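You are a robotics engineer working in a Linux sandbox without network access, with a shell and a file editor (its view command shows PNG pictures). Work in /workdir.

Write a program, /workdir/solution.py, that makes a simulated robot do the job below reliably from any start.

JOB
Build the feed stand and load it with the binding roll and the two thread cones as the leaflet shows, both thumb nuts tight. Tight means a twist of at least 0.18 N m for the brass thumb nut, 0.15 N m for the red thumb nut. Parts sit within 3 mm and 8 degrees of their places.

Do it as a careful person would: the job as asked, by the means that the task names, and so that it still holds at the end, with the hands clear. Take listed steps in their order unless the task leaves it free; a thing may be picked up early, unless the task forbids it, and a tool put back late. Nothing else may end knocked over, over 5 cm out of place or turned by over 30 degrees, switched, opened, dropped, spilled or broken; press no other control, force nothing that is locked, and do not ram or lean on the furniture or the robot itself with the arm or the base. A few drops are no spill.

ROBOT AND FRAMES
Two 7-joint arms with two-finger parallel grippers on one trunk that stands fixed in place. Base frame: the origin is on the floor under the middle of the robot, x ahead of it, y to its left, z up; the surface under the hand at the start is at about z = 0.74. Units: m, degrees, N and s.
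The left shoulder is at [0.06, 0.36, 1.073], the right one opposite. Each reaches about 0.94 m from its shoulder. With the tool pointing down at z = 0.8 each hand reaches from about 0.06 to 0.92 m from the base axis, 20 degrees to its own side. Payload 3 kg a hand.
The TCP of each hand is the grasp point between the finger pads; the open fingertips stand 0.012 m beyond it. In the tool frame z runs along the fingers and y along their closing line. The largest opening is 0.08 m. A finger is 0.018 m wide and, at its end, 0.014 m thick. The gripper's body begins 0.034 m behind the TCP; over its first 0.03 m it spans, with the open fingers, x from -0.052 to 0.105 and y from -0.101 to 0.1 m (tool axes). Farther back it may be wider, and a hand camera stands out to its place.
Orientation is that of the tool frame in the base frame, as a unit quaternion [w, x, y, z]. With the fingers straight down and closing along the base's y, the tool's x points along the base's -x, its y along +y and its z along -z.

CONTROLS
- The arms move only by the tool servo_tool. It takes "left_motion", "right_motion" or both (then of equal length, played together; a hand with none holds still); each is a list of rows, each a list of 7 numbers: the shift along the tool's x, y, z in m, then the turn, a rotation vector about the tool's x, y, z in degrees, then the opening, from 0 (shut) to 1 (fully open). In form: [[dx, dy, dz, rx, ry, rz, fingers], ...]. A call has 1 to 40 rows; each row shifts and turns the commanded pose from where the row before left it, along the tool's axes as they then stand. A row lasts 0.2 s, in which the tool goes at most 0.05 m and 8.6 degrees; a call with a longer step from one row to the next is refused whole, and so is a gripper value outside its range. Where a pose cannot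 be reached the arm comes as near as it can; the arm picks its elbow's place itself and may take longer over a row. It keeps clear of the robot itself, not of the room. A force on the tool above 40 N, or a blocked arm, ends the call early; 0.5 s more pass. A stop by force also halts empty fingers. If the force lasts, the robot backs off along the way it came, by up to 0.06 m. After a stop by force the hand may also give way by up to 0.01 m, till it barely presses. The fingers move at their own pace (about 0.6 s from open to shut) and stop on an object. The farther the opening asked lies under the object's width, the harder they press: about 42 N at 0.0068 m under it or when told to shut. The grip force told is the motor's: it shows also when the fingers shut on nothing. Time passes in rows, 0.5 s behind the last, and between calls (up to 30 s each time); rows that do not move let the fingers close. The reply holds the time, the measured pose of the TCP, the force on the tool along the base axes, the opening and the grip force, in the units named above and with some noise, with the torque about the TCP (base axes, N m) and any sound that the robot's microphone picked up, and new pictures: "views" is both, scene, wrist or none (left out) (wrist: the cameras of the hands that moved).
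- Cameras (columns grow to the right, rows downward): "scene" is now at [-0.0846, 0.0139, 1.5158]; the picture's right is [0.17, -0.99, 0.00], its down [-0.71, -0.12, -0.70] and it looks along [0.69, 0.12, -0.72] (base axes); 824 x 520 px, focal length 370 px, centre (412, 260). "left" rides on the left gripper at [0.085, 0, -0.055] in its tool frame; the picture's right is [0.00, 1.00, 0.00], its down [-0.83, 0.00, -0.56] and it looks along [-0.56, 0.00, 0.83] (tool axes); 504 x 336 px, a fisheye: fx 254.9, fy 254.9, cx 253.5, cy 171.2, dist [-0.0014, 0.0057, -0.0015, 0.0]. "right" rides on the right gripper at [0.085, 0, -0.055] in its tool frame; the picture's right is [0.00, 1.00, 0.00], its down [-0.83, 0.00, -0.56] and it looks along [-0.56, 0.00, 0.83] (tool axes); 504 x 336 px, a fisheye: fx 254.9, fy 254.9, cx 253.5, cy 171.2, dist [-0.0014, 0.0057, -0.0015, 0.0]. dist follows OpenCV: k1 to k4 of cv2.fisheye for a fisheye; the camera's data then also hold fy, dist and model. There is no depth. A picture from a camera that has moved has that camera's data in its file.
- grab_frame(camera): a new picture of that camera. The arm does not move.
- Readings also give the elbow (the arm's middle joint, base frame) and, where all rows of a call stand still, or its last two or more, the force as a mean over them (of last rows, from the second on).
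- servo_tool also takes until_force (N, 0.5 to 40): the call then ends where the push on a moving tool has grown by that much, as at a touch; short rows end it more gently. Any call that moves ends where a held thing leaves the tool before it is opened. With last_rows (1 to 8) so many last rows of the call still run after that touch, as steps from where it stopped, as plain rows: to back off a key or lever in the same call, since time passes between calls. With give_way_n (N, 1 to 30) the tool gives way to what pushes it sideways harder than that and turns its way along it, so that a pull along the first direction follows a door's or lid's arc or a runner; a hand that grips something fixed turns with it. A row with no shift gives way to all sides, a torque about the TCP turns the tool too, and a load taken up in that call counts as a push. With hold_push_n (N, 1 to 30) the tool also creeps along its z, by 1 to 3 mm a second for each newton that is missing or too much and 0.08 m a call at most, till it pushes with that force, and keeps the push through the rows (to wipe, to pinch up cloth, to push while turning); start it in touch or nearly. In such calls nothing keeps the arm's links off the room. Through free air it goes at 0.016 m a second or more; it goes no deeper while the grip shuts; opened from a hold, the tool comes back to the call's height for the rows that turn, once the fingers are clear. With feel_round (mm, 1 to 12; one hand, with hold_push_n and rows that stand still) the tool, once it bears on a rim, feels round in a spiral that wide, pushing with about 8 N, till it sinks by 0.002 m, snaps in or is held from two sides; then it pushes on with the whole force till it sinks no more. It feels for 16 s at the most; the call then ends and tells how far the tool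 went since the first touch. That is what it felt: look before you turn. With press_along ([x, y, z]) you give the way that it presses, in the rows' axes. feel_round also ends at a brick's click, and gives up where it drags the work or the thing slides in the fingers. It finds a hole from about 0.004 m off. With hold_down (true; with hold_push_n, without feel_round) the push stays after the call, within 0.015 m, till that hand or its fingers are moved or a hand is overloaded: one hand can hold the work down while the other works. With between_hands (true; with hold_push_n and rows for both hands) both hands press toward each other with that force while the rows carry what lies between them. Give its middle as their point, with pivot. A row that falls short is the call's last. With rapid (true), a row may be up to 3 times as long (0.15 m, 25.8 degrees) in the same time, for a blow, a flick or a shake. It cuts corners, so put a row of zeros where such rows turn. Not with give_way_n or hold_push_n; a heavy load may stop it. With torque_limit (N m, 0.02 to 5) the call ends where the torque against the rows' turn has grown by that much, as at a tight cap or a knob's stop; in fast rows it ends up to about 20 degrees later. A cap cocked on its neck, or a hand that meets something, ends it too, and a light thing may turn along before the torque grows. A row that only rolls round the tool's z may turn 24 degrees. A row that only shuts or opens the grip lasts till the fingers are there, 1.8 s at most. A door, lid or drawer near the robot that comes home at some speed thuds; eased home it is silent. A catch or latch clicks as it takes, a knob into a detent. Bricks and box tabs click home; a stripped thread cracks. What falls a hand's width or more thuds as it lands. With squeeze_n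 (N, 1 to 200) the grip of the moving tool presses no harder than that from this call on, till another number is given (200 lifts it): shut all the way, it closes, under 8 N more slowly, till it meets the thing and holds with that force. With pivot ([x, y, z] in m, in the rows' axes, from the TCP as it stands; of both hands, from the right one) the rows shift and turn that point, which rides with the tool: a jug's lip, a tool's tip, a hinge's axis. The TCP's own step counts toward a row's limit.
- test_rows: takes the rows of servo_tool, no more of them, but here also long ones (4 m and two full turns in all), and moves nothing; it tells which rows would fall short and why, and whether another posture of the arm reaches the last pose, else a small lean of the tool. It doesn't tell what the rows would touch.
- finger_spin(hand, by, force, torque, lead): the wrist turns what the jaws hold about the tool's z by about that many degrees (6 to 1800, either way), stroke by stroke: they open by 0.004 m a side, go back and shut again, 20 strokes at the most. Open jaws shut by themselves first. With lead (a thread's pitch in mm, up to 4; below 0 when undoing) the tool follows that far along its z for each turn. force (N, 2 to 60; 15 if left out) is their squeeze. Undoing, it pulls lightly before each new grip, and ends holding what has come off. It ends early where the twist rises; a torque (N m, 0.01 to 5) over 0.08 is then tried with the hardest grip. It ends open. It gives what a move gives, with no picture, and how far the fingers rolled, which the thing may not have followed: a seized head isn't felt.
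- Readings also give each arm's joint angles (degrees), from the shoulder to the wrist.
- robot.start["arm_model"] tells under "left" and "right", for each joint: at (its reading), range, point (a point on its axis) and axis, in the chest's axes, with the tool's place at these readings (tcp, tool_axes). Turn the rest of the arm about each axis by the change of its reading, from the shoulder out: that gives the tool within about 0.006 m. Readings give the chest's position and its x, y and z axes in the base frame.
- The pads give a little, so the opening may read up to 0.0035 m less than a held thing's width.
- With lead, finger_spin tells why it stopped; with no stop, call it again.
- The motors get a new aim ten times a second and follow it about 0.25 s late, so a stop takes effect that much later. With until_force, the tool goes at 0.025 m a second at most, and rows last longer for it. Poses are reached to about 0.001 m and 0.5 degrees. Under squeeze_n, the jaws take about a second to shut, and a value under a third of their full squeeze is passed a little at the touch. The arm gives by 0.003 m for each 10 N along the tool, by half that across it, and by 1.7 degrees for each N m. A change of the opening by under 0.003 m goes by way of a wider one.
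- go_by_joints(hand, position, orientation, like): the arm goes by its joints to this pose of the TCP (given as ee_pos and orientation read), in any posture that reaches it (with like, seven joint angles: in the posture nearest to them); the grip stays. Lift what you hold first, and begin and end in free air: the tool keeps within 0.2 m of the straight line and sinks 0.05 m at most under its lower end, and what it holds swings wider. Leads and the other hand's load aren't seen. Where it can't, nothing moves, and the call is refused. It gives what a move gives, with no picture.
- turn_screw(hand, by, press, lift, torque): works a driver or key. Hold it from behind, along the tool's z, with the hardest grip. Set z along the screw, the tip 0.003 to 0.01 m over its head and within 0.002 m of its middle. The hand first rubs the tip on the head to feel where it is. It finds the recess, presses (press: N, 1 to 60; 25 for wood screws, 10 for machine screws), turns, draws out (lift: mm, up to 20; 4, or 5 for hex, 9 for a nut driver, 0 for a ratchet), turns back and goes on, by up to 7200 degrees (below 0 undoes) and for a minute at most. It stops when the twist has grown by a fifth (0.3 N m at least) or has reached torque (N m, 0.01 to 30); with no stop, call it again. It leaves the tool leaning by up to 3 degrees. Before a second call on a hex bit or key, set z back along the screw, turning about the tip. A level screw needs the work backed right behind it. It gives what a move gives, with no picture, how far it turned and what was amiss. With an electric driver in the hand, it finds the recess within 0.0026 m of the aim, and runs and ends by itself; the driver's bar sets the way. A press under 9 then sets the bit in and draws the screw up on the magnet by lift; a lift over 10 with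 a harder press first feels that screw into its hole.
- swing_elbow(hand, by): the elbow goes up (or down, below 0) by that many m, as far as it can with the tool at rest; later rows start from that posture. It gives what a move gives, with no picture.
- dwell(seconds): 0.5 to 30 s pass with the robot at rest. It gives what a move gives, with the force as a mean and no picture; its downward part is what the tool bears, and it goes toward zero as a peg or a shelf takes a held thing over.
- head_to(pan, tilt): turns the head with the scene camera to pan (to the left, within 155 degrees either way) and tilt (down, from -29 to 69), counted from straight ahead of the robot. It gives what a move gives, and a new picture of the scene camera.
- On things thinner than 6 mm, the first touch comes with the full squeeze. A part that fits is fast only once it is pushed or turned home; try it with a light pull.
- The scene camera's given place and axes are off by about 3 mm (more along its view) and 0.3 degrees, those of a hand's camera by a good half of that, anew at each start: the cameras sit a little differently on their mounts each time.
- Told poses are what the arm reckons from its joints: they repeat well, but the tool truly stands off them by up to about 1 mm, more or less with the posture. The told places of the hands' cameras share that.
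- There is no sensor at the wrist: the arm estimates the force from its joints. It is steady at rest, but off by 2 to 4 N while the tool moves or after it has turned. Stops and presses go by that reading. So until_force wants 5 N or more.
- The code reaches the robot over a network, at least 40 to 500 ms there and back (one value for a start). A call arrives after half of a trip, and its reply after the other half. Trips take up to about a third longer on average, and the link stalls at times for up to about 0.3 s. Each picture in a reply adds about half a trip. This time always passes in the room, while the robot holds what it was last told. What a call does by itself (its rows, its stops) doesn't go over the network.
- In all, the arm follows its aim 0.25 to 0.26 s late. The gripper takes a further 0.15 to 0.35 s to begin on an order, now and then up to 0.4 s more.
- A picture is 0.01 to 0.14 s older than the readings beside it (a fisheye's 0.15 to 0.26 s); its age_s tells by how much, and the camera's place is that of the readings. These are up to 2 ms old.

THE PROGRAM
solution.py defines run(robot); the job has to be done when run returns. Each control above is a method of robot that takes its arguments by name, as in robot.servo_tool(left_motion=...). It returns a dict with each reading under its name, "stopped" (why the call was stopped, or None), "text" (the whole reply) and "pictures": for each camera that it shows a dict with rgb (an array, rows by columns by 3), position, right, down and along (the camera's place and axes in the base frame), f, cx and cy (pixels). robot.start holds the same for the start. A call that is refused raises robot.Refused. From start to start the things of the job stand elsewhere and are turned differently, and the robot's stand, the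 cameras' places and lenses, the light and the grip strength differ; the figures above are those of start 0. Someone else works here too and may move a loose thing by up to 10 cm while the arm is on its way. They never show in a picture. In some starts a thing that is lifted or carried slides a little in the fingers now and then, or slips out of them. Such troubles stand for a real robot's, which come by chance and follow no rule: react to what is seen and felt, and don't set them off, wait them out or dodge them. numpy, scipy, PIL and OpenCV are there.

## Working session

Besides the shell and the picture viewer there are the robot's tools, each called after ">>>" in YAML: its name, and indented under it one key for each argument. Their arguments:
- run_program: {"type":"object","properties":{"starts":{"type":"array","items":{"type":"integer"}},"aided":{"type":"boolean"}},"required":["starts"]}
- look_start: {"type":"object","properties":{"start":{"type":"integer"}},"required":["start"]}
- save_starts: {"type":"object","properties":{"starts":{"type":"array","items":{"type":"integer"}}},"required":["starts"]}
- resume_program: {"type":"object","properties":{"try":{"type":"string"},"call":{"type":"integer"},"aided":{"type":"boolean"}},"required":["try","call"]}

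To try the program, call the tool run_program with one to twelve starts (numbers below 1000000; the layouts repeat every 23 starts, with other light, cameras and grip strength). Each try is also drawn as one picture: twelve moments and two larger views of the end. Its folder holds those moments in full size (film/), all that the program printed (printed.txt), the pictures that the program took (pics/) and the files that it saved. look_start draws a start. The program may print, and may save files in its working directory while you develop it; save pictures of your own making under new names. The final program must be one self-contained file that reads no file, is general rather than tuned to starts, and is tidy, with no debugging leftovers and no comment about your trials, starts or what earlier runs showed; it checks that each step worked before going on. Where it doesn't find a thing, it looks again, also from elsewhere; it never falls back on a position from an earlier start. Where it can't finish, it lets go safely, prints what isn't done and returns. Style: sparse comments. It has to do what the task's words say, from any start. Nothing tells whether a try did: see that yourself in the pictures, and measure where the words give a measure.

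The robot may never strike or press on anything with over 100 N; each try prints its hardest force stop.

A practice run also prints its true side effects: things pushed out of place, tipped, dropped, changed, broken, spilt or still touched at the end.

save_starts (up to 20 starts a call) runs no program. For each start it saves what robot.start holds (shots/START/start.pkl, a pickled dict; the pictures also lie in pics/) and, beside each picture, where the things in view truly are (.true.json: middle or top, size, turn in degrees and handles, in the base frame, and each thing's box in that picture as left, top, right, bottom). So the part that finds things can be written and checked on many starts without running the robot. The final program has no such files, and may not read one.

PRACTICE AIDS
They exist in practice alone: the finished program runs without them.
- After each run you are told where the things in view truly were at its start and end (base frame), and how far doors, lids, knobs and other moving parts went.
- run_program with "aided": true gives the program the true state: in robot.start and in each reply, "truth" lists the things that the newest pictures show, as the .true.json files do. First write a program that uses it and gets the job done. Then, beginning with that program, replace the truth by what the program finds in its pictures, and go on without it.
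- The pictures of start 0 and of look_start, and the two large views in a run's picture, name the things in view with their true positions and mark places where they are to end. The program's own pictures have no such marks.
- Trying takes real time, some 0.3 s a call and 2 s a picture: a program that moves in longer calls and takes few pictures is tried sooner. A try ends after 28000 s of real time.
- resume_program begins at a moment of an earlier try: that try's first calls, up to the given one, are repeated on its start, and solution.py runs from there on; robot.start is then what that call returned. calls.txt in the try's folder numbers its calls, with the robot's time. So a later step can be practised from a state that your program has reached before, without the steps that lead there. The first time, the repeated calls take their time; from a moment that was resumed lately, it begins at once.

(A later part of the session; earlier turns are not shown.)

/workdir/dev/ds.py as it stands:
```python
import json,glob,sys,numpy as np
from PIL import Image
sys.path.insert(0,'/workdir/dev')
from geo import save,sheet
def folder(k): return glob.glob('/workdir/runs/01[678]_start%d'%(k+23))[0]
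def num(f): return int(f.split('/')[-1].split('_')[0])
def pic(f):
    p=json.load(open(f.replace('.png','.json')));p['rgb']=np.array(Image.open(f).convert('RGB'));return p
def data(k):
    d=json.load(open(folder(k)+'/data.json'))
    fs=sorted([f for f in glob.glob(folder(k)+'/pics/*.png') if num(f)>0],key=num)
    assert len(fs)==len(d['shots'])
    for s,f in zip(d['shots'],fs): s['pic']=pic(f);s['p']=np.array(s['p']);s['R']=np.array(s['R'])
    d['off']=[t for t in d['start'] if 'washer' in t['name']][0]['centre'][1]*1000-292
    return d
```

```bash
cd /workdir && cat src/d_bench.py src/g_eyes.py
```

```text
# ---------------------------------------------------------------- the bench

KIT = ['yellow flange', 'white flange', 'roll', 'red cone', 'pad', 'pad', 'washer', 'plate', 'plate', 'mast', 'black cone',
       'roller', 'guide', 'holder', 'holder', 'brass nut', 'red nut', 'pin', 'pin', 'spring']
STANDS = {'pin': 'cup', 'mast': 'block', **dict.fromkeys(['washer', 'roller', 'spring', 'plate', 'pad', 'guide'], 'peg')}

# What to look for: colour, radius and height of a blob.
CUES = {
    'yellow flange': [(YELLOW, 60, 5)], 'white flange': [(WHITE, 60, 5)], 'roll': [(BLACK, 48, 15)],
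    'red cone': [(RED, 24, 15), (RED, 20, 45)], 'black cone': [(BLACK, 24, 15), (BLACK, 20, 45)],
    'pad': [(ORANGE, 25, 12)], 'washer': [(RED, 25, 8)], 'plate': [(BLACK, 30, 10)], 'roller': [(GREEN, 10, 18)],
    'guide': [(BLACK, 11, 18)], 'holder': [(WHITE, 14, 28), (WHITE, 14, 10)], 'brass nut': [(YELLOW, 15, 7)],
    'red nut': [(RED, 12, 6)], 'spring': [(WOOD, 8, 4), (WHITE, 8, 8), (STEEL, 8, 8)],
    'pin': [(WOOD, 10, 12)], 'mast': [(WOOD, 13, 22)],
}
RODS = ('pin', 'mast')

# The furniture, from the middle of the mat's foot.
MAT_HALF, BASE_HALF = np.array([168, 439]), np.array([75, 170])
TABLE_FRONT, TABLE_BACK, TABLE_HALF = -195, 380, 507
LEAFLET_FOOT, LEAFLET_LEAN, LEAFLET_HALF, LEAFLET_TOP = 181, 0.56, 214, 266
WALL, DOOR_FRAME = 540, (-145, 510)
LETTERING = (-71, -130, 0), (-55, -10, 20)  # on the base


class Thing:
    def __init__(self, name, T=None):
        self.name, self.shape, self.T = name, SHAPES[name], T
        self.standing, self.seated, self.goal, self.last = name in STANDS, False, None, None

    def lose(self):
        self.T, self.last = None, self.last if self.T is None else self.middle
        self.seated, self.goal = False, None

    @property
    def look(self):
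        return self.shape + SHAPES[STANDS[self.name]] if self.standing else self.shape

    @property
    def middle(self):
        return apply(self.T, UP * self.shape.height / 2)

    @property
    def lying(self):
        return self.T is not None and 60 < tilt(self.T) < 120

    @property
    def fair(self):
        """The least likeness at which it counts as seen."""
        return 0.36 if self.name in (*RODS, 'spring') else 0.45 if self.name == 'holder' else 0.5

    @property
    def sure(self):
        return self.fair + 0.22


def box_distance(points, T, low, high):
    q = apply(inverse(T), points)
    return np.linalg.norm(np.maximum(np.maximum(low - q, q - high), 0), axis=-1)


def first(pair):
    return pair[0]


def nearest(views, place, count):
    showing = [view for view in views if view.shows(np.array([place]))[0]]
    return sorted(showing, key=lambda view: np.linalg.norm(view.eye - place))[:count]


class Bench:
    """What is known of the table and the things on it."""

    def __init__(self):
        self.base, self.mat = Thing('base'), None
        self.parts, self.stands = [Thing(name) for name in KIT], []

    def things(self, *but):
        return [t for t in [self.base] + self.parts + self.stands if t.T is not None and t not in but]

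    def screens(self, *but):
        """Cylinders that hide what is behind them."""
        return np.vstack([np.zeros((0, 5))] + [t.shape.columns(t.T) for t in self.things(*but)]) - [0, 0, 0, 0, 1.5]

    def move_base(self, T):
        change = T @ inverse(self.base.T)
        for thing in [self.base] + [part for part in self.parts if part.goal]:
            thing.T = change @ thing.T

    def stack(self, post):
        return [post] + [part for part in self.parts if part.goal and part.goal.host is post]

    def move_post(self, post, T):
        change = T @ inverse(post.T)
        for thing in self.stack(post):
            thing.T = change @ thing.T

    def lift(self, thing):
        if thing.standing:
            self.stands, thing.standing = self.stands + [Thing(STANDS[thing.name], thing.T)], False

    @contextmanager
    def supposing(self, moves):
        stands, before = self.stands, [(thing, thing.T, thing.standing) for thing in moves]
        for thing, T in moves.items():
            self.lift(thing)
            thing.T = T
        yield
        self.stands = stands
        for thing, T, standing in before:
            thing.T, thing.standing = T, standing

    def inside_mat(self, place):
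        """How far a place lies inside the mat's edge, and the way out there."""
        q = apply(inverse(self.mat), place)[:2]
        k = np.argmin(MAT_HALF - abs(q))
        return MAT_HALF[k] - abs(q[k]), self.mat[:3, k] * np.sign(q[k])

    @property
    def free_y(self):
        """How far to the left a hand can roll without nearing the wall."""
        return self.mat[1, 3] + WALL - 135

    def on_base(self, points, margin=0):
        return (abs(apply(inverse(self.base.T), points)[..., :2]) < BASE_HALF + margin).all(-1)

    def ground_distance(self, points):
        return np.minimum.reduce([
            box_distance(points, self.mat, [TABLE_FRONT, -TABLE_HALF, -60], [TABLE_BACK, TABLE_HALF, 0]),
            box_distance(points, self.mat, [*-MAT_HALF, 0], [*MAT_HALF, MAT_TOP - TABLE_TOP]),
            box_distance(points, self.base.T, [*-BASE_HALF, 0], [*BASE_HALF, 12])])

    def wall_distance(self, points):
        x, y, z = np.moveaxis(apply(inverse(self.mat), points), -1, 0)
        before = (LEAFLET_FOOT + LEAFLET_LEAN * z - x) / np.hypot(1, LEAFLET_LEAN)
        leaflet = np.linalg.norm(np.maximum([before, abs(y + 4) - LEAFLET_HALF, z - LEAFLET_TOP], 0), axis=0)
        return np.minimum.reduce([leaflet, WALL - y, np.hypot(*np.maximum([x - DOOR_FRAME[0], DOOR_FRAME[1] - y], 0))])

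    def room(self, beads, things):
        """How far each set of spheres (x, y, z, radius) keeps from these things, up to 40."""
        flat = beads.reshape(-1, 4)
        gaps = np.full(len(flat), 40.)
        for thing in things:
            shape = thing.look
            near = np.flatnonzero((flat[:, 2] - flat[:, 3] < shape.columns(thing.T)[:, 4].max() + 40)
                                  & (apart(flat.T, thing.middle) < np.hypot(shape.radius, shape.height / 2) + flat[:, 3] + 40))
            if len(near):
                gaps[near] = np.minimum(gaps[near], shape.distance(apply(inverse(thing.T), flat[near, :3])) - flat[near, 3])
        return gaps.reshape(beads.shape[:-1]).min(-1)

    def open_ground(self, view):
        """The pixels that look at the table, with no known part in the way."""
        camera = inverse(self.mat) @ view.camera
        eye, rays = camera[:3, 3], view.rays() @ camera[:3, :3].T
        x, y, _ = np.moveaxis(eye - rays * eye[2] / np.minimum(rays[..., 2:], -1e-3), -1, 0)
        ground = (x > TABLE_FRONT) & (x < TABLE_BACK) & (abs(y) < TABLE_HALF)
        facing = np.array([1, 0, -LEAFLET_LEAN])
        _, y, z = np.moveaxis(eye + rays * (LEAFLET_FOOT - eye @ facing) / np.maximum(rays @ facing, 1e-3)[..., None], -1, 0)
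        ground &= (abs(y + 4) > LEAFLET_HALF + 4) | (z < -5)
        known = [apply(thing.T, thing.look.edges[:, :3]) for thing in self.things(self.base, *self.stands) if thing.name != 'guide']
        return view.without(view.clear * cv2.resize(ground.astype(np.float32), view.clear.shape[::-1]), known, 3)

    def chart(self, views, colour, height):
        """Places 2.5 mm apart at a height over the mat, and how well the pictures agree on an unexplained colour there."""
        xs, ys = np.arange(TABLE_FRONT, 280, 2.5), np.arange(-TABLE_HALF, TABLE_HALF, 2.5)
        spots = apply(self.mat, grid(xs, ys, [height + MAT_TOP - TABLE_TOP])).reshape(len(xs), len(ys), 3)
        total, weight = 0, 0.3
        for view in views:
            pixels = view.project(spots)
            trust = sample(self.open_ground(view), pixels) * np.minimum(1, 300 / np.linalg.norm(spots - view.eye, axis=2)) ** 2
            total, weight = total + trust * view.colour(pixels, colour), weight + trust
        return spots, total / weight

    def streak(self, thing, views):
        """How clear the best streak of steel as long as this rod is, and the rod's pose if it lay there."""
        spots, seen = self.chart(views, STEEL, 8)
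        seen, found = seen * (box_distance(spots, self.base.T, *LETTERING) > 0), []
        for a in range(0, 180, 2):
            along, across = (grid(*[np.arange(-125, 126, 2.5)] * 2, [0]) @ turn(z=a))[:, :2].T
            bar = (ramp(abs(along) - thing.shape.height / 2, 1, -1) * ramp(abs(across), 6, 3)).reshape(101, 101)
            fits = cv2.filter2D(seen, -1, (bar - cv2.GaussianBlur(bar, (0, 0), 5)) / bar.sum())
            axes = self.mat[:3, :3] @ turn(z=a) @ turn(y=90)
            found.append((fits.max(), thing.shape.rested(spots.reshape(-1, 3)[fits.argmax()], axes, MAT_TOP)))
        return max(found, key=first)

    def hints(self, thing, views, count):
        """The places where the pictures agree best on an unexplained blob of the thing's colour."""
        if thing.last is not None:
            yield thing.last
        for colour, radius, height in CUES[thing.name]:
            spots, seen = self.chart(views, colour, height)
            possible = self.wall_distance(spots) > radius / 2
            if thing.standing:
                inside = box_distance(spots, self.mat, [*(12 - MAT_HALF), 0], [*(MAT_HALF - 12), 100]) == 0
                possible &= inside & ~self.on_base(spots, 20)
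                seen *= possible
            elif colour == WOOD:
                continue
            seen = cv2.GaussianBlur(seen, (0, 0), radius / 5) - 0.7 * cv2.GaussianBlur(seen, (0, 0), radius / 1.5)
            for x, y, r, _, _ in self.screens(*self.stands):
                possible &= apart(spots.T, (x, y)).T > r + 2
            for _ in range(count):
                place = spots[np.unravel_index(np.where(possible, seen, -1).argmax(), seen.shape)]
                possible &= apart(spots.T, place).T > 1.3 * radius + 8
                yield place

    def attitudes(self, thing, place):
        """Ways in which a thing may rest at a place, each with its levels: the usual ones, then the rare ones."""
        shape = thing.shape
        headings = [heading(self.mat[:3, 0]) + a for a in ([0] if shape.round else [0, -10, 10])]
        depth, out = self.inside_mat(place)
        levels = [TABLE_TOP] * int(depth < 10) + [MAT_TOP] * int(depth > -15) + [MAT_TOP + 12] * int(self.on_base(place, 15))
        usual, rare = [(turn(z=a), levels) for a in headings], []
        if thing.name in RODS and thing.lying:
            return [[(turn(z=heading(thing.T[:3, 2]) + end) @ turn(y=90 + lean) @ turn(z=roll), levels + [levels[-1] + 5])
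                     for lean in (0, -4, 4, -8, 8) for roll in ([0] if shape.round else [0, 30, 60])] for end in (0, 180)]
        if thing.standing or thing.name in RODS:
            return [usual]
        columns = self.screens(thing)
        gaps = apart(columns.T, place) - columns[:, 2]
        levels += sorted(columns[(gaps < 10) & (columns[:, 2] > 7), 4] + 1.5)[-1:]
        if min(gaps, default=np.inf) < shape.radius + shape.height / 2 or self.on_base(place, shape.radius):
            rare += [(turn(z=a) @ turn(y=lean), levels[:2]) for a in range(0, 360, 45)
                     for lean in [12, 25, 45] + [78] * int(shape.height > shape.radius)]
        if abs(depth) < shape.radius + shape.height / 3:
            leans = (10,) if shape.radius > 40 else (12, 25, 45)
            usual += [(turn(*np.cross(UP, out) * a), [TABLE_TOP, TABLE_TOP + 3]) for a in leans]
        if shape.height > 0.8 * shape.radius:
            rare += [(turn(z=a) @ turn(y=90 + shape.taper), levels) for a in range(0, 360, 12 if shape.height > 60 else 30)]
        if not shape.round:
            rare += [(turn(z=a), levels) for a in range(20, 350, 10)]
        return [usual, rare + [(turn(z=a) @ turn(x=180), levels) for a in headings]]

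    def match(self, thing, place, views, attitudes):
        """The best of these attitudes near a place: its likeness and pose."""
        shape, others, views = thing.look, self.screens(thing), nearest(views, place, 6)
        line, tried = np.arange(-4, 5) * np.clip(shape.radius / 6, 2.5, 4), []
        for axes, levels in attitudes:
            shifts = grid(line, line, np.subtract(levels, levels[0]))
            tried.append(search(shape, shape.rested(place, axes, levels[0]), views, others, shifts))
        found = []
        for _, T in sorted(tried, key=first, reverse=True)[:3]:
            _, T = search(shape, T, views, others, grid(line, line, [0]))
            lean = 6 if 1 < tilt(T) < 60 else 2 if thing.lying and thing.name in RODS else 0.3
            T, _ = refine(shape, T, views, others, [4, 4, 1 + lean / 3, lean, lean, 8], windows=(4, 3, 2, 2))
            found.append((likeness(shape, T, views, others)[0] * self.possible(thing, T), T))
        return max(found, key=first)

    def possible(self, thing, T):
        others, middle = self.things(thing, *self.stands), apply(T, UP * thing.shape.height / 2)
        return (self.room(np.array([[*middle, 2]]), others) > 0 and self.wall_distance(middle) > thing.shape.radius / 3
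                and thing.shape.distance(apply(inverse(T), [other.middle for other in others])).min() > 2
                and (self.inside_mat(T[:3, 3])[0] > 10 or not thing.standing))

    def sightings(self, thing, views):
        """Likeness and pose of what may be the thing, the likelier first."""
        if thing.name in RODS and not thing.standing:
            clear, thing.T = self.streak(thing, views)
            found = [self.match(thing, thing.middle, views, ways) for ways in self.attitudes(thing, thing.middle) if clear > 0.2]
            log('streak', clear, [f[0] for f in found])
            thing.T = None
            yield max(found, key=first, default=(0, None))
        for place in self.hints(thing, views, 4):
            found = []
            for attitudes in self.attitudes(thing, place):
                found.append(self.match(thing, place, views, attitudes))
                if found[-1][0] > thing.sure and thing.name != 'holder':
                    break
            yield max(found, key=first)

    def find(self, thing, views):
        """Searches the pictures for a thing, first in its stand if it has one."""
        thing.T, standing = None, thing.standing
        for thing.standing in [True, False] if standing else [False]:
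            found = [(0, None)]
            for sighting in self.sightings(thing, views):
                found.append(sighting)
                if sighting[0] > thing.sure:
                    break
            score, T = max(found, key=first)
            if score > thing.fair:
                thing.T = T
                return score
        thing.standing = standing
        return 0

# ---------------------------------------------------------------- looking

class Eyes:
    """Takes the pictures and keeps the bench up to date."""

    def __init__(self, bench, arms, planner):
        self.bench, self.arms, self.planner = bench, arms, planner

    def park(self, arm):
        if np.linalg.norm(arm.tool[:3, 3] - arm.rest[:3, 3]) > 20:
            arm.move(*self.planner.route(arm, arm.rest))
        if arm.swivel > 12:
            arm.unswivel()

    def travel(self, arm, end, look=False):
        far = apart(arm.tool[:3, 3], end[:3, 3]) > 100
        for other in self.arms:
            if other is not arm or (not arm.held and arm.swivel > (12 if far else 20)):
                self.park(other)
        return arm.move(*self.planner.route(arm, end), look=look)

    def overview(self, arm, again=0):
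        """High poses from which a hand sees its half of the table."""
        x, y, _ = self.bench.base.T[:3, 3]
        stops = [[(-115, 130, 0), (-115, 380, 0), (75, 330, -90), (75, 150, 70)],
                 [(-130, 260, 0), (-20, 380, 70), (60, 250, -30), (-20, 40, -140), (-60, 60, 60)]][again]
        return [tool_at((x + dx, y + arm.sign * dy, 1020), arm.sign * yaw) for dx, dy, yaw in stops]

    def find_base(self, views):
        base, places = self.bench.base, grid(np.arange(450, 950, 5.), np.arange(-400, 500, 5.), [MAT_TOP + 12])
        blue = np.max([view.colour(view.project(places), BLUE) * view.shows(places) for view in views], 0)
        place = places[cv2.blur(blue.reshape(100, -1), (68, 30)).argmax()] - 12 * UP
        line, others = np.arange(-30, 31, 3.), self.bench.screens(base, *[part for part in self.bench.parts if part.seated])
        score, T = max((search(base.shape, pose(place, turn(z=a)), views, others, grid(line, line, [0]))
                        for a in range(-21, 22, 3)), key=first)
        T, _ = refine(base.shape, T, views, others, [5, 5, 0, 0.1, 0.1, 2], windows=(6, 4, 3, 2))
        score = likeness(base.shape, T, views, others)[0]
        log('base', T, score)
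        return T if score > 0.4 else None

    def survey(self):
        """Finds the base, calibrates both cameras on it, and finds the mat and the parts."""
        bench, views, high = self.bench, [], []
        for arm in self.arms:
            arm.move(raised(arm.tool, max(0, 1020 - arm.tool[2, 3])), arm.rest)
            arm.unswivel()
        for y in (150, 30, 280):
            views.append(self.arms[0].move(tool_at((560, y, 1020)), look=True))
            bench.base.T = self.find_base(views)
            if bench.base.T is not None:
                break
        else:
            raise Trouble('the base is not to be seen')
        for arm in self.arms:
            over = bench.base.T[:3, 3] * [1, 1, 0] + [0, 40 * arm.sign, 0]
            round_base = [tool_at(over + z * UP, heading(over - arm.shoulder) + arm.sign * yaw)
                          for z, yaw in ((990, 80), (905, 80), (905, 0), (905, -80), (905, -160))]
            views = [arm.move(T, look=True) for T in self.overview(arm) + round_base]
            arm.move(raised(arm.tool, 115), arm.rest)
            self.park(arm)
            bench.base.T, share = refine(bench.base.shape, bench.base.T, views, np.zeros((0, 5)), [5, 5, 0, 0.1, 0.1, 2],
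                                         mount=arm.mount, windows=(8, 6, 4, 3, 2, 2, 1.5, 1.5))
            log('calibrated', arm, bench.base.T, share)
            high += views[:5]
        line = np.arange(-40, 41, 2.)
        _, T = search(SHAPES['mat'], raised(bench.base.T, TABLE_TOP - MAT_TOP), high, bench.screens(), grid(line, line, [0]))
        bench.mat, _ = refine(SHAPES['mat'], T, high, bench.screens(), [5, 5, 0.1, 0, 0, 1])
        for part in bench.parts:
            score = bench.find(part, high)
            log('found', part, score)

    def seek(self, thing, goal=None):
        """Looks for a part on its post and round the place where it was last, then all over the table."""
        rounds = [[(arm, T) for T in self.overview(arm, again)] for again in (0, 1) for arm in self.arms]
        if thing.last is not None:
            arm = min(self.arms, key=lambda arm: apart(arm.shoulder, thing.last))
            out = unit((thing.last - arm.shoulder) * [1, 1, 0])
            over = arm.shoulder + out * min(apart(arm.shoulder, thing.last) - 30, 740) - 80 * UP
            over[1] = min(over[1], self.bench.free_y)
            tools = np.array([tool_at(over, heading(out) + arm.sign * yaw) for yaw in range(70, -131, -20)])
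            tools = tools[self.planner.strain(arm, tools, 80) < np.inf]
            if len(tools):
                rounds.insert(0, [(arm, T) for T in tools[[0, len(tools) // 2, -1]]])
        views, before = [], None
        for stops in rounds:
            for arm, T in stops:
                views.append(self.travel(arm, T, look=True))
                self.watch(views[-1])
            if goal and self.on_post(thing, goal, nearest(views, goal.T[:3, 3], 3), goal.entry + 14):
                return
            score = self.bench.find(thing, views)
            log('found', thing, score)
            if score > thing.sure or (score and before is not None and apart(before, thing.middle) < 6):
                return
            before = thing.middle if score else None
        if thing.T is None:
            raise Trouble(f'the {thing.name} is not to be found')

    def watch(self, view):
        """Gives up the loose parts that a picture should show and does not. Tells whether there are any."""
        line, gone = np.arange(-3, 4, 1.5), []
        for part in self.bench.parts:
            if part.T is not None and not part.goal and not part.standing and np.linalg.norm(part.middle - view.eye) < 330:
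                seen = part.shape, part.T, [view], self.bench.screens(part)
                if view.features(*seen[:2], seen[3])[1] > 0.6 and search(*seen, grid(line, line, [0]))[0] < 0.6 * part.fair:
                    gone.append(part)
        for part in gone:
            log('gone', part.name)
            part.lose()
        return bool(gone)

    def inspect(self, thing, views):
        """Measures a part that should be where it was. Tells whether it is."""
        bench, shape, line = self.bench, thing.look, np.arange(-4., 5)
        others = bench.screens(thing)

        def fit(T, doubt=0.):
            uneven = tilt(T) > 3 or thing.goal or abs(bench.inside_mat(thing.middle)[0]) < shape.radius + 3
            lean = 4 if uneven else 1 if thing.name in RODS else 0.4
            _, T = search(shape, T, views, others, grid(line, line, [0]))
            T, _ = refine(shape, T, views, others, [2, 2, 1 + lean / 4, lean, lean, 3])
            return (likeness(shape, T, views, others)[0] if thing.name in RODS else support(shape, T, views, others)) - doubt, T

        fits = [fit(thing.T)]
        if not thing.goal and (thing.last is not None or fits[0][0] < 0.08):
            fits += [fit(bench.match(thing, thing.middle, views, ways)[1], 0.02) for ways in bench.attitudes(thing, thing.middle)]
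        _, T = max(fits, key=first)
        score = likeness(shape, T, views, others)[0]
        log('inspect', thing, T, views, score, fits[0][0])
        if score > thing.fair:
            thing.T = T
        return score > thing.fair

    def inspect_hold(self, arm, view):
        """Measures how a part sits in the fingers. Tells by how much it has moved."""
        thing, tool, views = arm.held, arm.tool, [view]
        shape, others = thing.shape, self.bench.screens(thing)
        firm, _ = refine(shape, thing.T, views, others, [0.6, 0.3, 0.6, 0.3, 0.7, 0.3], tool, windows=(3, 2, 1.5, 1.5))
        shifts, fits = grid(np.arange(-6., 7), [0], np.arange(-6., 14)) @ tool[:3, :3].T, []
        for a in (0, -3, 3, -6, 6, -10, 10, -15, 15, -21, 21, -28, 28):
            _, T = search(shape, tool @ pose(axes=turn(y=a)) @ arm.hold, views, others, shifts)
            T, _ = refine(shape, T, views, others, [1.5, 0.4, 2, 0.5, 3, 0.5], tool, windows=(4, 3, 2, 1.5))
            fits.append((support(shape, T, views, others), T))
        steady = support(shape, firm, views, others)
        best, slid = max(fits, key=first)
        T = slid if best > 1.8 * max(steady, 0) + 0.06 else firm
        log('hold', arm, firm, slid, views, [steady, best], T is slid)
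        moved = np.linalg.norm(apply(T, shape.edges[:, :3]) - apply(thing.T, shape.edges[:, :3]), axis=1).max()
        thing.T, arm.hold = T, inverse(tool) @ T
        return moved

    def inspect_host(self, goal, views):
        """Measures the base, and the lean of the pin or mast that a part is to go on."""
        bench, host = self.bench, goal.host
        T, share = refine(bench.base.shape, bench.base.T, views, bench.screens(bench.base), [1.5, 1.5, 0.8, 0.1, 0.1, 0.3],
                          pose(goal.T[:3, 3]), windows=(6, 4, 3, 2, 1.5))
        log('host', bench.base, T, views, share)
        if share < 0.3:
            raise Trouble('the base is not where it was')
        bench.move_base(T)
        if host is not bench.base:
            T, share = refine(host.shape, host.T, views, bench.screens(host), [0.15, 0.15, 0.3, 0.8, 0.8, 1],
                              raised(host.T, 10), windows=(6, 4, 3, 2, 1.5))
            log('host', host, T, views, share)
            if share > 0.3:
                bench.move_post(host, T)
            elif share < 0.2 and bench.stack(host) == [host]:
                host.lose()
                raise Trouble(f'the {host.name} is not in its socket')

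    def on_post(self, thing, goal, views, highest):
        """Looks for a part on its post, up to so high over its seat. Tells whether it is there."""
        shape, others, seat = thing.shape, self.bench.screens(thing), goal.seat
        line = np.arange(-1.5, 1.6, 0.75)
        _, T = max((search(shape, seat @ pose(UP * h), views, others, grid(line, line, line))
                    for h in np.arange(0, highest + 1, 3)), key=first)
        T, share = refine(shape, seat @ pose(UP * (T[2, 3] - seat[2, 3])), views, others, [0.5, 0.5, 2, 0.8, 0.8, 2])
        score = likeness(shape, T, views, others)[0]
        log('onpost', thing, goal, T, views, score, share)
        if score < thing.fair or share < 0.2:
            return False
        thing.T, thing.goal, thing.standing = T, goal, False
        thing.seated = goal.height(thing) < 4 and goal.kind != 'thread'
        return True
```

```bash
cd /workdir && sed -n '218,275p' runs/027_start62/log.txt | cut -c1-200
```

```text
 369   864   down left 1.6 F [0.4, -0.1, 2.7] z 873.3 
 372   868   onpost red cone [-2.1, -0.1, 0.2] t1.8 score 0.93 share 0.57 
 372   868 PLAN mast mast right cost 1.0 pitch 9 from [845.0, -288.0, 752.0] 
 373   872   inspect mast [-0.2, -1.0, -0.1] [-0.4, 0.1, -1.0] score 0.72 share 0.72 
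 374   875   inspect mast [-0.0, 0.5, -0.3] [0.1, 0.1, -0.7] score 0.76 share 0.76 
 377   880   grip w 11.8 (12.0) F [-0.5, 0.6, 1.7] 37.4
 379   884 STOPPED stopped in row 11 (right hand): the held thing left the tool; the commanded pose is now the measured one [767.4, -48.6, 1013.7]
 379   884 TROUBLE the mast slipped out of the fingers
 384   897   onpost mast [-0.6, 0.2, 30.2] t0.6 score 0.30 share 0.25 
 384   897 streak 0.38883117521908317 [np.float64(0.8207974302773526), np.float64(0.7360271461020483)]
 384   897 found mast 0.82 [806.9, -184.4, 759.0] t90 False
 384   897 PLAN mast none
 384   897 TROUBLE there is no way to take the mast
 389   917   onpost mast [0.8, 0.2, 1.4] t0.4 score 0.27 share 0.24 
 389   917 streak 0.4556684104057268 [np.float64(0.869835426524223), np.float64(0.7907471322578985)]
 389   917 found mast 0.87 [806.2, -183.7, 760.3] t91 False
 389   917 PLAN mast mast left cost 16.3 pitch 45 from [806.0, -184.0, 760.0] to [795.0, -159.0, 752.0]
 391   930   inspect mast [-1.4, 1.6, 1.3] [-7.2, -0.6, 1.3] score 0.81 share 0.81 
 392   933   inspect mast [2.8, -2.5, -3.5] [-1.0, 2.1, -1.3] score 0.89 share 0.89 
 395   938 TROUBLE the fingers met something at the mast
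 402   961   onpost mast [0.3, 0.2, 1.3] t0.2 score 0.29 share 0.23 
 402   961 streak 0.45568846340285185 [np.float64(0.9089811647823758), np.float64(0.8556629318567657)]
 402   961 found mast 0.91 [806.1, -183.5, 759.4] t90 False
 402   961 PLAN mast mast left cost 20.4 pitch 45 from [806.0, -184.0, 759.0] to [795.0, -159.0, 752.0]
 405   993   inspect mast [-1.4, 1.5, 2.7] [-7.2, -1.3, 1.4] score 0.82 share 0.82 
 406   997   inspect mast [3.0, -2.7, -3.7] [-0.4, 2.3, -1.5] score 0.88 share 0.88 
 409  1001 TROUBLE the fingers met something at the mast
 417  1025   onpost mast [-0.0, 0.1, 0.6] t0.1 score 0.29 share 0.21 
 417  1025 streak 0.43985060181094066 [np.float64(0.8567510730246359), np.float64(0.7870532475544235)]
 417  1025 found mast 0.86 [806.3, -183.7, 759.5] t90 False
 417  1025 PLAN mast mast right cost 18.6 pitch 77 from [806.0, -184.0, 760.0] to [530.0, -308.0, 758.0]
 418  1033   inspect mast [-0.5, -1.6, 0.6] [-4.1, 0.1, -0.4] score 0.61 share 0.61 
 419  1037   inspect mast [1.1, 0.7, -1.7] [-3.6, 0.8, 0.3] score 0.76 share 0.76 
 419  1037 PLAN mast mast right cost 19.0 pitch 89 from [807.0, -185.0, 758.0] to [497.0, -275.0, 758.0]
 420  1048   inspect mast [-0.8, -0.7, 0.9] [1.8, -0.4, -0.2] score 0.61 share 0.61 
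 421  1052   inspect mast [-176.6, 15.9, -1.6] [1.4, 7.3, -179.7] score 0.76 share 0.73 
 421  1052 PLAN mast mast right cost 19.3 pitch 61 from [630.0, -169.0, 758.0] to [485.0, -229.0, 758.0]
 422  1070   inspect mast [1.0, -0.0, 0.2] [-0.1, 0.6, 0.5] score 0.60 share 0.60 
 423  1074   inspect mast [-0.4, 0.8, -1.3] [-0.2, -0.6, -0.4] score 0.78 share 0.78 
 426  1079   grip w 11.5 (12.0) F [0.3, -2.3, 2.0] 37.4
 428  1084   hold firm [-0.3, -0.1, 0.5] [0.0, -0.2, -0.0] slid [-7.9, -0.2, 5.7] [0.1, -2.3, -0.2] [0.06, 0.13]  
 430  1087   touch left 1.8 F [-0.2, -0.8, 2.1] z 768.6 stop
 433  1092   inspect mast [7.9, -1.2, -6.2] [0.4, -9.3, 0.5] score 0.94 share 0.77 
 433  1092 PLAN mast mast right cost 2.6 pitch 25 from [493.0, -231.0, 752.0] 
 434  1096   inspect mast [173.7, 0.3, 3.8] [15.1, 1.4, -179.1] score 0.80 share 0.42 
 434  1096 PLAN mast none
 434  1096 TROUBLE there is no way to take the mast
 439  1111   onpost mast [-0.5, 0.6, 29.5] t0.5 score 0.38 share 0.38 
 439  1111 PLAN mast mast left cost 0.4 pitch 0 from [740.0, 40.0, 793.0] 
 441  1119   inspect mast [-0.2, 0.6, -0.1] [-0.8, -0.8, 0.4] score 0.18 share 0.18 
```

```bash
cd /workdir && cat dev/show.py | head -40; cat dev/lib.py | head -120; ls runs/027_start62/ runs/027_start62/pics | tail -n 40
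```

```text
"""show.py run call[,call..] [kind] : overlays of the fits made at these calls"""
from lib import *
r=Run(sys.argv[1]);calls=[int(c) for c in sys.argv[2].split(',')];ims=[]
for f in r.fits:
    if f['call'] in calls and (len(sys.argv)<4 or f['kind'] in sys.argv[3]):
        v=r.view(f['views'][-1]);sh=look_of(f);box=apply(f['T'],sh.edges[:,:3])
        if f['name']=='base': box=box[np.linalg.norm(box-v.tool[:3,3],axis=1)<160]
        ims+=[raw(v,box,400),overlay(v,[(sh,f['T'])],f['others'],400,box)]
sheet('show',ims,4)
import sys,glob,os
sys.path.insert(0,'/workdir/dev')
from ds import *
from geo import axes
for _f in sorted(glob.glob('/workdir/src/[a-z]_*.py')): exec(compile(open(_f).read(),_f,'exec'))
NONE=np.zeros((0,5))
def tool_of(p):
    A=axes(p).T;N=np.array([[0,1,0],[-.8262,0,-.5634],[-.5634,0,.8262]]).T
    return pose(1000*np.array(p['position'])-A@CAMERA_FROM_TOOL,A@N.T)
def views_of(d):
    out={}
    for side in ('left','right'):
        mount=np.eye(4);col=None;out[side]=[]
        for s in d['shots']:
            if s['side']!=side: continue
            v=View(s['pic'],tool_of(s['pic']),80,mount,col);col=v.mat_colour;v.rgb=s['pic']['rgb'];v.tag=s['tag'];out[side].append(v)
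    return out
def overlay(v,items,others=NONE,size=320,box=None,pad=8):
    R=[v.features(sh,T,others)[0] for sh,T in items];R=np.vstack(R)
    if not len(R): return np.zeros((size,size,3),np.uint8)
    uv=v.project(R[:,:3]);b=uv if box is None else v.project(box)
    c=(b.min(0)+b.max(0))/2;h=(b.max(0)-b.min(0)).max()/2+pad;k=size/2/h
    M=np.array([[-k,0,size/2+k*c[0]],[0,-k,size/2+k*c[1]]])
    im=cv2.warpAffine((255*(v.rgb/255.)**0.7).astype(np.uint8),M,(size,size),flags=cv2.INTER_CUBIC)
    for q,r in zip(uv@M[:,:2].T+M[:,2],R): cv2.circle(im,tuple(int(a) for a in np.round(q)),1,(255,0,255) if r[6:9].any() else (0,255,255),-1)
    return im
PAL=np.array([(255,0,0),(255,140,0),(255,255,0),(0,200,0),(0,80,255),(150,100,50),(0,0,0),(255,255,255),(255,0,255),(120,160,150)],float)
def classes(v):
    m=v.colours.reshape(11,*v.clear.shape)[:10].copy();m[8]*=0.6;m[9]*=0.5
    im=np.where((m.max(0)>0.3)[...,None],PAL[m.argmax(0)],70)*(0.4+0.6*v.clear[...,None])
    return im.astype(np.uint8)[::-1,::-1]
import pickle
def calibrated(k):
    d=data(k);V=views_of(d);C=pickle.load(open('/workdir/dev/calib.pkl','rb'))
    for side in V: V[side][0].mount[:]=C[k,side][0]
    d['base']=C[k,'left'][1];d['bases']={s:C[k,s][1] for s in V}
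    return d,V
def rv(T): return Rotation.from_matrix(T[:3,:3]).as_rotvec(degrees=True)
TRUE={'washer':'washer','white flange':'white','roll':'binding','yellow flange':'yellow','spring':'spring','roller':'roller','pin':'spool pin','plate':'plate','pad':'foam','holder':'holder','black cone':'black thread','red cone':'red thread'}
def true_err(d,name,T):
    mid=apply(T,UP*SHAPES[name].height/2)
    if name=='mast': return np.linalg.norm(mid-[845,-338+d['off'],842]),0
    if name=='guide': return np.linalg.norm(mid-[863.5,181+d['off'],772]),0
    if name not in TRUE: return -1,0
    return min((np.linalg.norm(mid-1000*np.array(t['centre'])),t['tilt']) for t in d['start'] if TRUE[name] in t['name'])
def log(*a,**k): pass
def bench_of(k):
    b=Bench();b.base.T,b.mat,P=pickle.load(open('/workdir/dev/found%d.pkl'%k,'rb'))
    for t,(T,st) in zip(b.parts,P): t.T,t.standing=T,st
    return b
class Fake:
    start={s+k:v for s,y in (('left',.38),('right',-.38)) for k,v in (('_opening',.08),('_orientation',[0,0,1,0]),('_ee_pos',[.43,y,1.1]),('_ft_force',[0,0,0]),('_joint angles',[0]*7),('_moment',[0]*3))}
def run_dir(n): return glob.glob('/workdir/runs/%03d_*'%n)[0] if isinstance(n,int) else '/workdir/runs/'+n.replace('_','_start').replace('startstart','start')
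class Run:
    def __init__(s,n):
        s.dir=run_dir(n);s.rec=pickle.load(open(s.dir+'/rec.pkl','rb'));s.fits=s.rec['fits']
        fs=sorted([f for f in glob.glob(s.dir+'/pics/*.png') if num(f)>0 and 'scene' not in f],key=num)
        s.files={};s.cache={};k=0
        for i in sorted(s.rec['views']):
            r=s.rec['views'][i]
            while k<len(fs) and (r['side'] not in fs[k] or np.linalg.norm(1000*np.array(json.load(open(fs[k][:-3]+'json'))['position'])-apply(r['tool'],[85,0,-55]))>4): k+=1
            if k<len(fs): s.files[i]=fs[k];k+=1
    def view(s,i):
        if i not in s.cache:
            r=s.rec['views'][i];p=pic(s.files[i]);v=View(p,r['tool'],r['width'],r['mount'],r['mat_colour']);v.rgb=p['rgb'];v.id=i;v.truth=r['truth'];v.side=r['side'];s.cache[i]=v
        return s.cache[i]
def look_of(f): return SHAPES[f['name']]+SHAPES[STANDS[f['name']]] if f['standing'] else SHAPES[f['name']]
def raw(v,P,size=320,pad=8):
    uv=v.project(P);c=(uv.min(0)+uv.max(0))/2;h=(uv.max(0)-uv.min(0)).max()/2+pad;k=size/2/h
    M=np.array([[-k,0,size/2+k*c[0]],[0,-k,size/2+k*c[1]]])
    return cv2.warpAffine((255*(v.rgb/255.)**0.7).astype(np.uint8),M,(size,size),flags=cv2.INTER_CUBIC)
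def job_of(n,call=None):
    S=Run(n).rec['states'];S=S[call if call is not None else max(S)];job=Job(Fake);b=job.bench
    b.base.T,b.mat,b.stands=S['base'],S['mat'],[Thing(*s) for s in S['stands']]
    for t,(T,st,se,k,last) in sorted(zip(b.parts,S['parts']),key=lambda x:-1 if x[1][3] is None else x[1][3]):
        t.T,t.standing,t.last=T,st,last;t.goal=None if k is None else job.goal(STEPS[k]);t.seated=se
    return job
def part(job,name,k=0): return [p for p in job.bench.parts if p.name==name][k]
452_right.json
452_right.png
453_right.json
453_right.png
456_left.json
456_left.png
457_left.json
457_left.png
466_right.json
466_right.png
468_right.json
468_right.png
469_right.json
469_right.png
470_right.json
470_right.png
471_right.json
471_right.png
472_right.json
472_right.png
473_right.json
473_right.png
474_right.json
474_right.png
476_right.json
476_right.png
481_right.json
481_right.png
486_right.json
486_right.png
487_right.json
487_right.png
490_right.json
490_right.png
491_right.json
491_right.png
492_right.json
492_right.png
494_left.json
494_left.png
```

View /workdir/runs/027_start62/film.png

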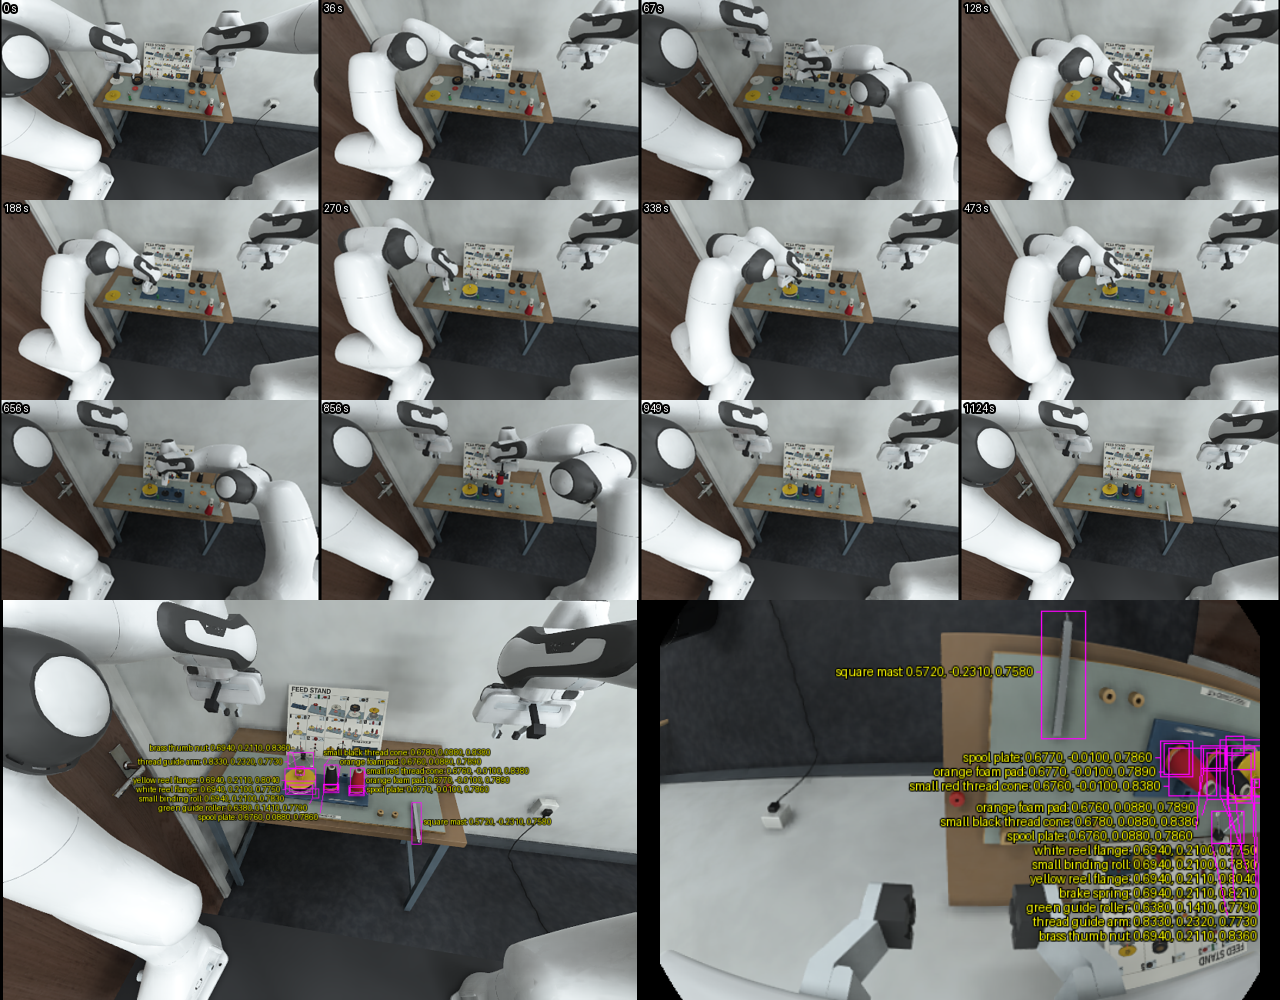

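```bash
cd /workdir/dev && OMP_NUM_THREADS=1 python show.py 027_62 391,392,418,419,421,423,428,434 inspect,hold 2>&1 | head; cat devlog.py | head -90
```

```text
# ---- development logging
import pickle, time
REC = dict(views={}, fits=[], calls=0, moves=[])
STATE = {}
def _r(v, n=1): return np.round(np.asarray(v, float), n).tolist()
def _rv(T): return Rotation.from_matrix(T[:3, :3]).as_rotvec(degrees=True)
def _d(A, B, at=None):
    at = np.zeros(3) if at is None else at
    return '%s %s' % (_r(apply(B, at) - apply(A, at)), _r(_rv(pose(axes=B[:3, :3] @ A[:3, :3].T))))
LINES = []
def say(*a):
    LINES.append('%4d %5.0f ' % (REC['calls'], STATE.get('t', 0)) + ' '.join(map(str, a)))
    open('log.txt', 'a').write(LINES[-1] + '\n')
def _fit(kind, thing, T, views, **k):
    b = STATE['job'].bench
    REC['fits'].append(dict(kind=kind, name=thing.name, standing=thing.standing, before=thing.T, T=T, views=[v.id for v in views], others=b.screens(thing), call=REC['calls'], **k))
TRUE = {'washer': 'washer', 'white flange': 'white', 'roll': 'binding', 'yellow flange': 'yellow', 'spring': 'spring', 'roller': 'roller', 'pin': 'spool pin', 'plate': 'plate', 'pad': 'foam', 'holder': 'holder', 'black cone': 'black thread', 'red cone': 'red thread'}
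def _true(thing, T):
    mid = apply(T, UP * thing.shape.height / 2)
    L = [t for t in STATE.get('truth') or [] if TRUE.get(thing.name, '?') in t['name']]
    if not L: return ''
    t = min(L, key=lambda t: np.linalg.norm(mid - 1000 * np.array(t['centre'])))
    return 'TRUE-est %s tilt %s' % (_r(1000 * np.array(t['centre']) - mid), t['tilt'])
def log(kind, *a):
    if kind == 'follow':
        arm, part, opt = a
        REC['moves'].append((REC['calls'], arm.side, part[-1], arm.tool, arm.force, arm.width, arm.reply[arm.side + '_joint angles'], opt, arm.reply[arm.side + '_elbow']))
        if arm.reply['stopped'] and 'until_force' not in opt: say('STOPPED', arm.reply['stopped'], _r(arm.tool[:3, 3]))
        extra = [l for l in arm.reply['text'].split('\n') if any(w in l.lower() for w in ('sound', 'thud', 'crack', 'click', 'heard', 'microphone'))]
        if extra: say('SOUND', extra)
    elif kind == 'view':
        arm, v = a; v.id = REC['calls']
        REC['views'][v.id] = dict(side=arm.side, tool=arm.tool, width=arm.width, mount=arm.mount, mat_colour=v.mat_colour, truth=arm.reply.get('truth'))
    elif kind == 'base': say('base', _r(a[0][:3, 3]), _r(_rv(a[0])), _r(a[1], 2))
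    elif kind == 'calibrated': say('calibrated', a[0].side, _r(a[1][:3, 3]), _r(_rv(a[1]), 2), 'mount', _r(a[0].mount[:3, 3]), _r(_rv(a[0].mount), 2), _r(a[2], 2))
    elif kind == 'found': say('found', a[0].name, _r(a[1], 2), *(() if a[0].T is None else (_r(a[0].T[:3, 3]), 't%d' % tilt(a[0].T), a[0].standing)))
    elif kind == 'inspect':
        t, T, views, score, share = a; _fit(kind, t, T, views, score=score); say('  inspect', t.name, _d(t.T, T), 'score %.2f share %.2f' % (score, share), _true(t, T))
    elif kind == 'hold':
        arm, firm, slid, views, scores, took = a; t = arm.held; I = inverse(arm.tool); _fit(kind, t, firm, views, slid=slid, scores=scores)
        say('  hold', 'firm', _d(I @ t.T, I @ firm), 'slid', _d(I @ t.T, I @ slid), _r(scores, 2), 'SLID' * took, _true(t, firm))
    elif kind == 'host':
        t, T, views, share = a; _fit(kind, t, T, views, score=share); say('  host', t.name, _d(t.T, T, UP * t.shape.height), 'share %.2f' % share, 'at', _r(T[:3, 3]), 't%.1f' % tilt(T))
    elif kind == 'onpost':
        t, goal, T, views, score, share = a; _fit(kind, t, T, views, score=score); say('  onpost', t.name, _r(T[:3, 3] - goal.seat[:3, 3]), 't%.1f' % tilt(T), 'score %.2f share %.2f' % (score, share), _true(t, T))
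    elif kind == 'plan':
        name, p, goal = a
        say('PLAN', name, *(('none',) if not p.arm else (p.thing.name, p.arm.side, 'cost %.1f pitch %d' % (p.cost, angle(p.grip.tool[:3, 2], -UP)), 'from', _r(p.thing.T[:3, 3], 0), '' if p.goal is goal else 'to %s' % _r(p.goal.T[:3, 3], 0))))
        REC.setdefault('states', {})[REC['calls']] = _state(STATE['job']); pickle.dump(REC, open('rec.pkl', 'wb'))
    elif kind == 'aim':
        arm, goal = a; t = arm.held
        if 'truth' in STATE['robot'].start and t.name in TRUE and goal.host:
            r = STATE['robot'].grab_frame(camera=arm.side); REC['calls'] += 1
            v = View(r['pictures'][arm.side], arm.tool, arm.width, arm.mount, arm.mat_colour); v.id = REC['calls']
            REC['views'][v.id] = dict(side=arm.side, tool=arm.tool, width=arm.width, mount=arm.mount, mat_colour=v.mat_colour, truth=r.get('truth'))
            _fit('aim', t, t.T, [v], goal=goal.T)
            L = [q for q in r.get('truth') or [] if TRUE[t.name] in q['name']]
            if L:
                q = min(L, key=lambda q: np.linalg.norm(t.middle - 1000 * np.array(q['centre'])))
                b = STATE['job'].bench.base.T; nominal = np.array([695, 60 + 50 * round((b[1, 3] - 60) / 50), 0]) + apply(inverse(b), goal.T[:3, 3])
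                e = (1000 * np.array(q['centre']) - nominal) * [1, 1, 0]
                say('  AIM', t.name, 'true miss', _r(e[:2], 2), 'tool', _r((e @ arm.tool[:3, :3])[:2], 2), 'believed', _r((t.middle - goal.T[:3, 3])[:2], 2), 'tilt', q['tilt'])
    elif kind == 'grip': say('  grip w %.1f (%.1f) F %s' % (a[0].width, a[1].grip.width, _r(a[0].force)), a[0].reply[a[0].side + '_grasp_force'])
    elif kind in ('touch', 'entry', 'down', 'push'): say('  ' + kind, 'left %.1f F %s' % (a[1], _r(a[0].force)), 'z %.1f' % a[0].tool[2, 3], 'stop' if a[0].reply['stopped'] else '')
    elif kind == 'stroke': say('    stroke', a[1], 'w %.1f F %s M %s z %.1f' % (a[0].width, _r(a[0].force), a[0].reply[a[0].side + '_moment'], a[0].tool[2, 3]), a[0].reply[a[0].side + '_grasp_force'])
    elif kind == 'trouble':
        import sys
        say('TROUBLE', sys.exc_info()[1]); REC.setdefault('states', {})[REC['calls']] = _state(STATE['job'])
    else: say(kind, *a)
def _state(job):
    b = job.bench
    return dict(base=b.base.T, mat=b.mat, stands=[(t.name, t.T) for t in b.stands], arms=[(a.mount.copy(), a.mat_colour) for a in job.arms],
                parts=[(t.T, t.standing, t.seated, STEPS.index(t.goal.step) if t.goal else None, t.last) for t in b.parts])
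def _restore(job, S):
    b = job.bench; b.base.T, b.mat, b.stands = S['base'], S['mat'], [Thing(*s) for s in S['stands']]
    for a, (m, c) in zip(job.arms, S['arms']): a.mount[:] = m; a.mat_colour = c
    for t, (T, st, se, k, last) in sorted(zip(b.parts, S['parts']), key=lambda x: -1 if x[1][3] is None else x[1][3]):
        t.T, t.standing, t.last = T, st, last
        t.goal = None if k is None else job.goal(STEPS[k]); t.seated = se
    job.recover()
RESUME, DROPS = None, {}
def _drops(job):
    lower = job.lower
    def dropping(arm, goal):
        name = arm.held.name
        if DROPS.get(name):
            share = DROPS[name].pop(0)
            way = job.planner.route(arm, raised(goal.T @ job.planner.placing(arm, arm.held, inverse(arm.hold), arm.grip_width, goal)[1] @ inverse(arm.hold), goal.entry + HOVER))
```

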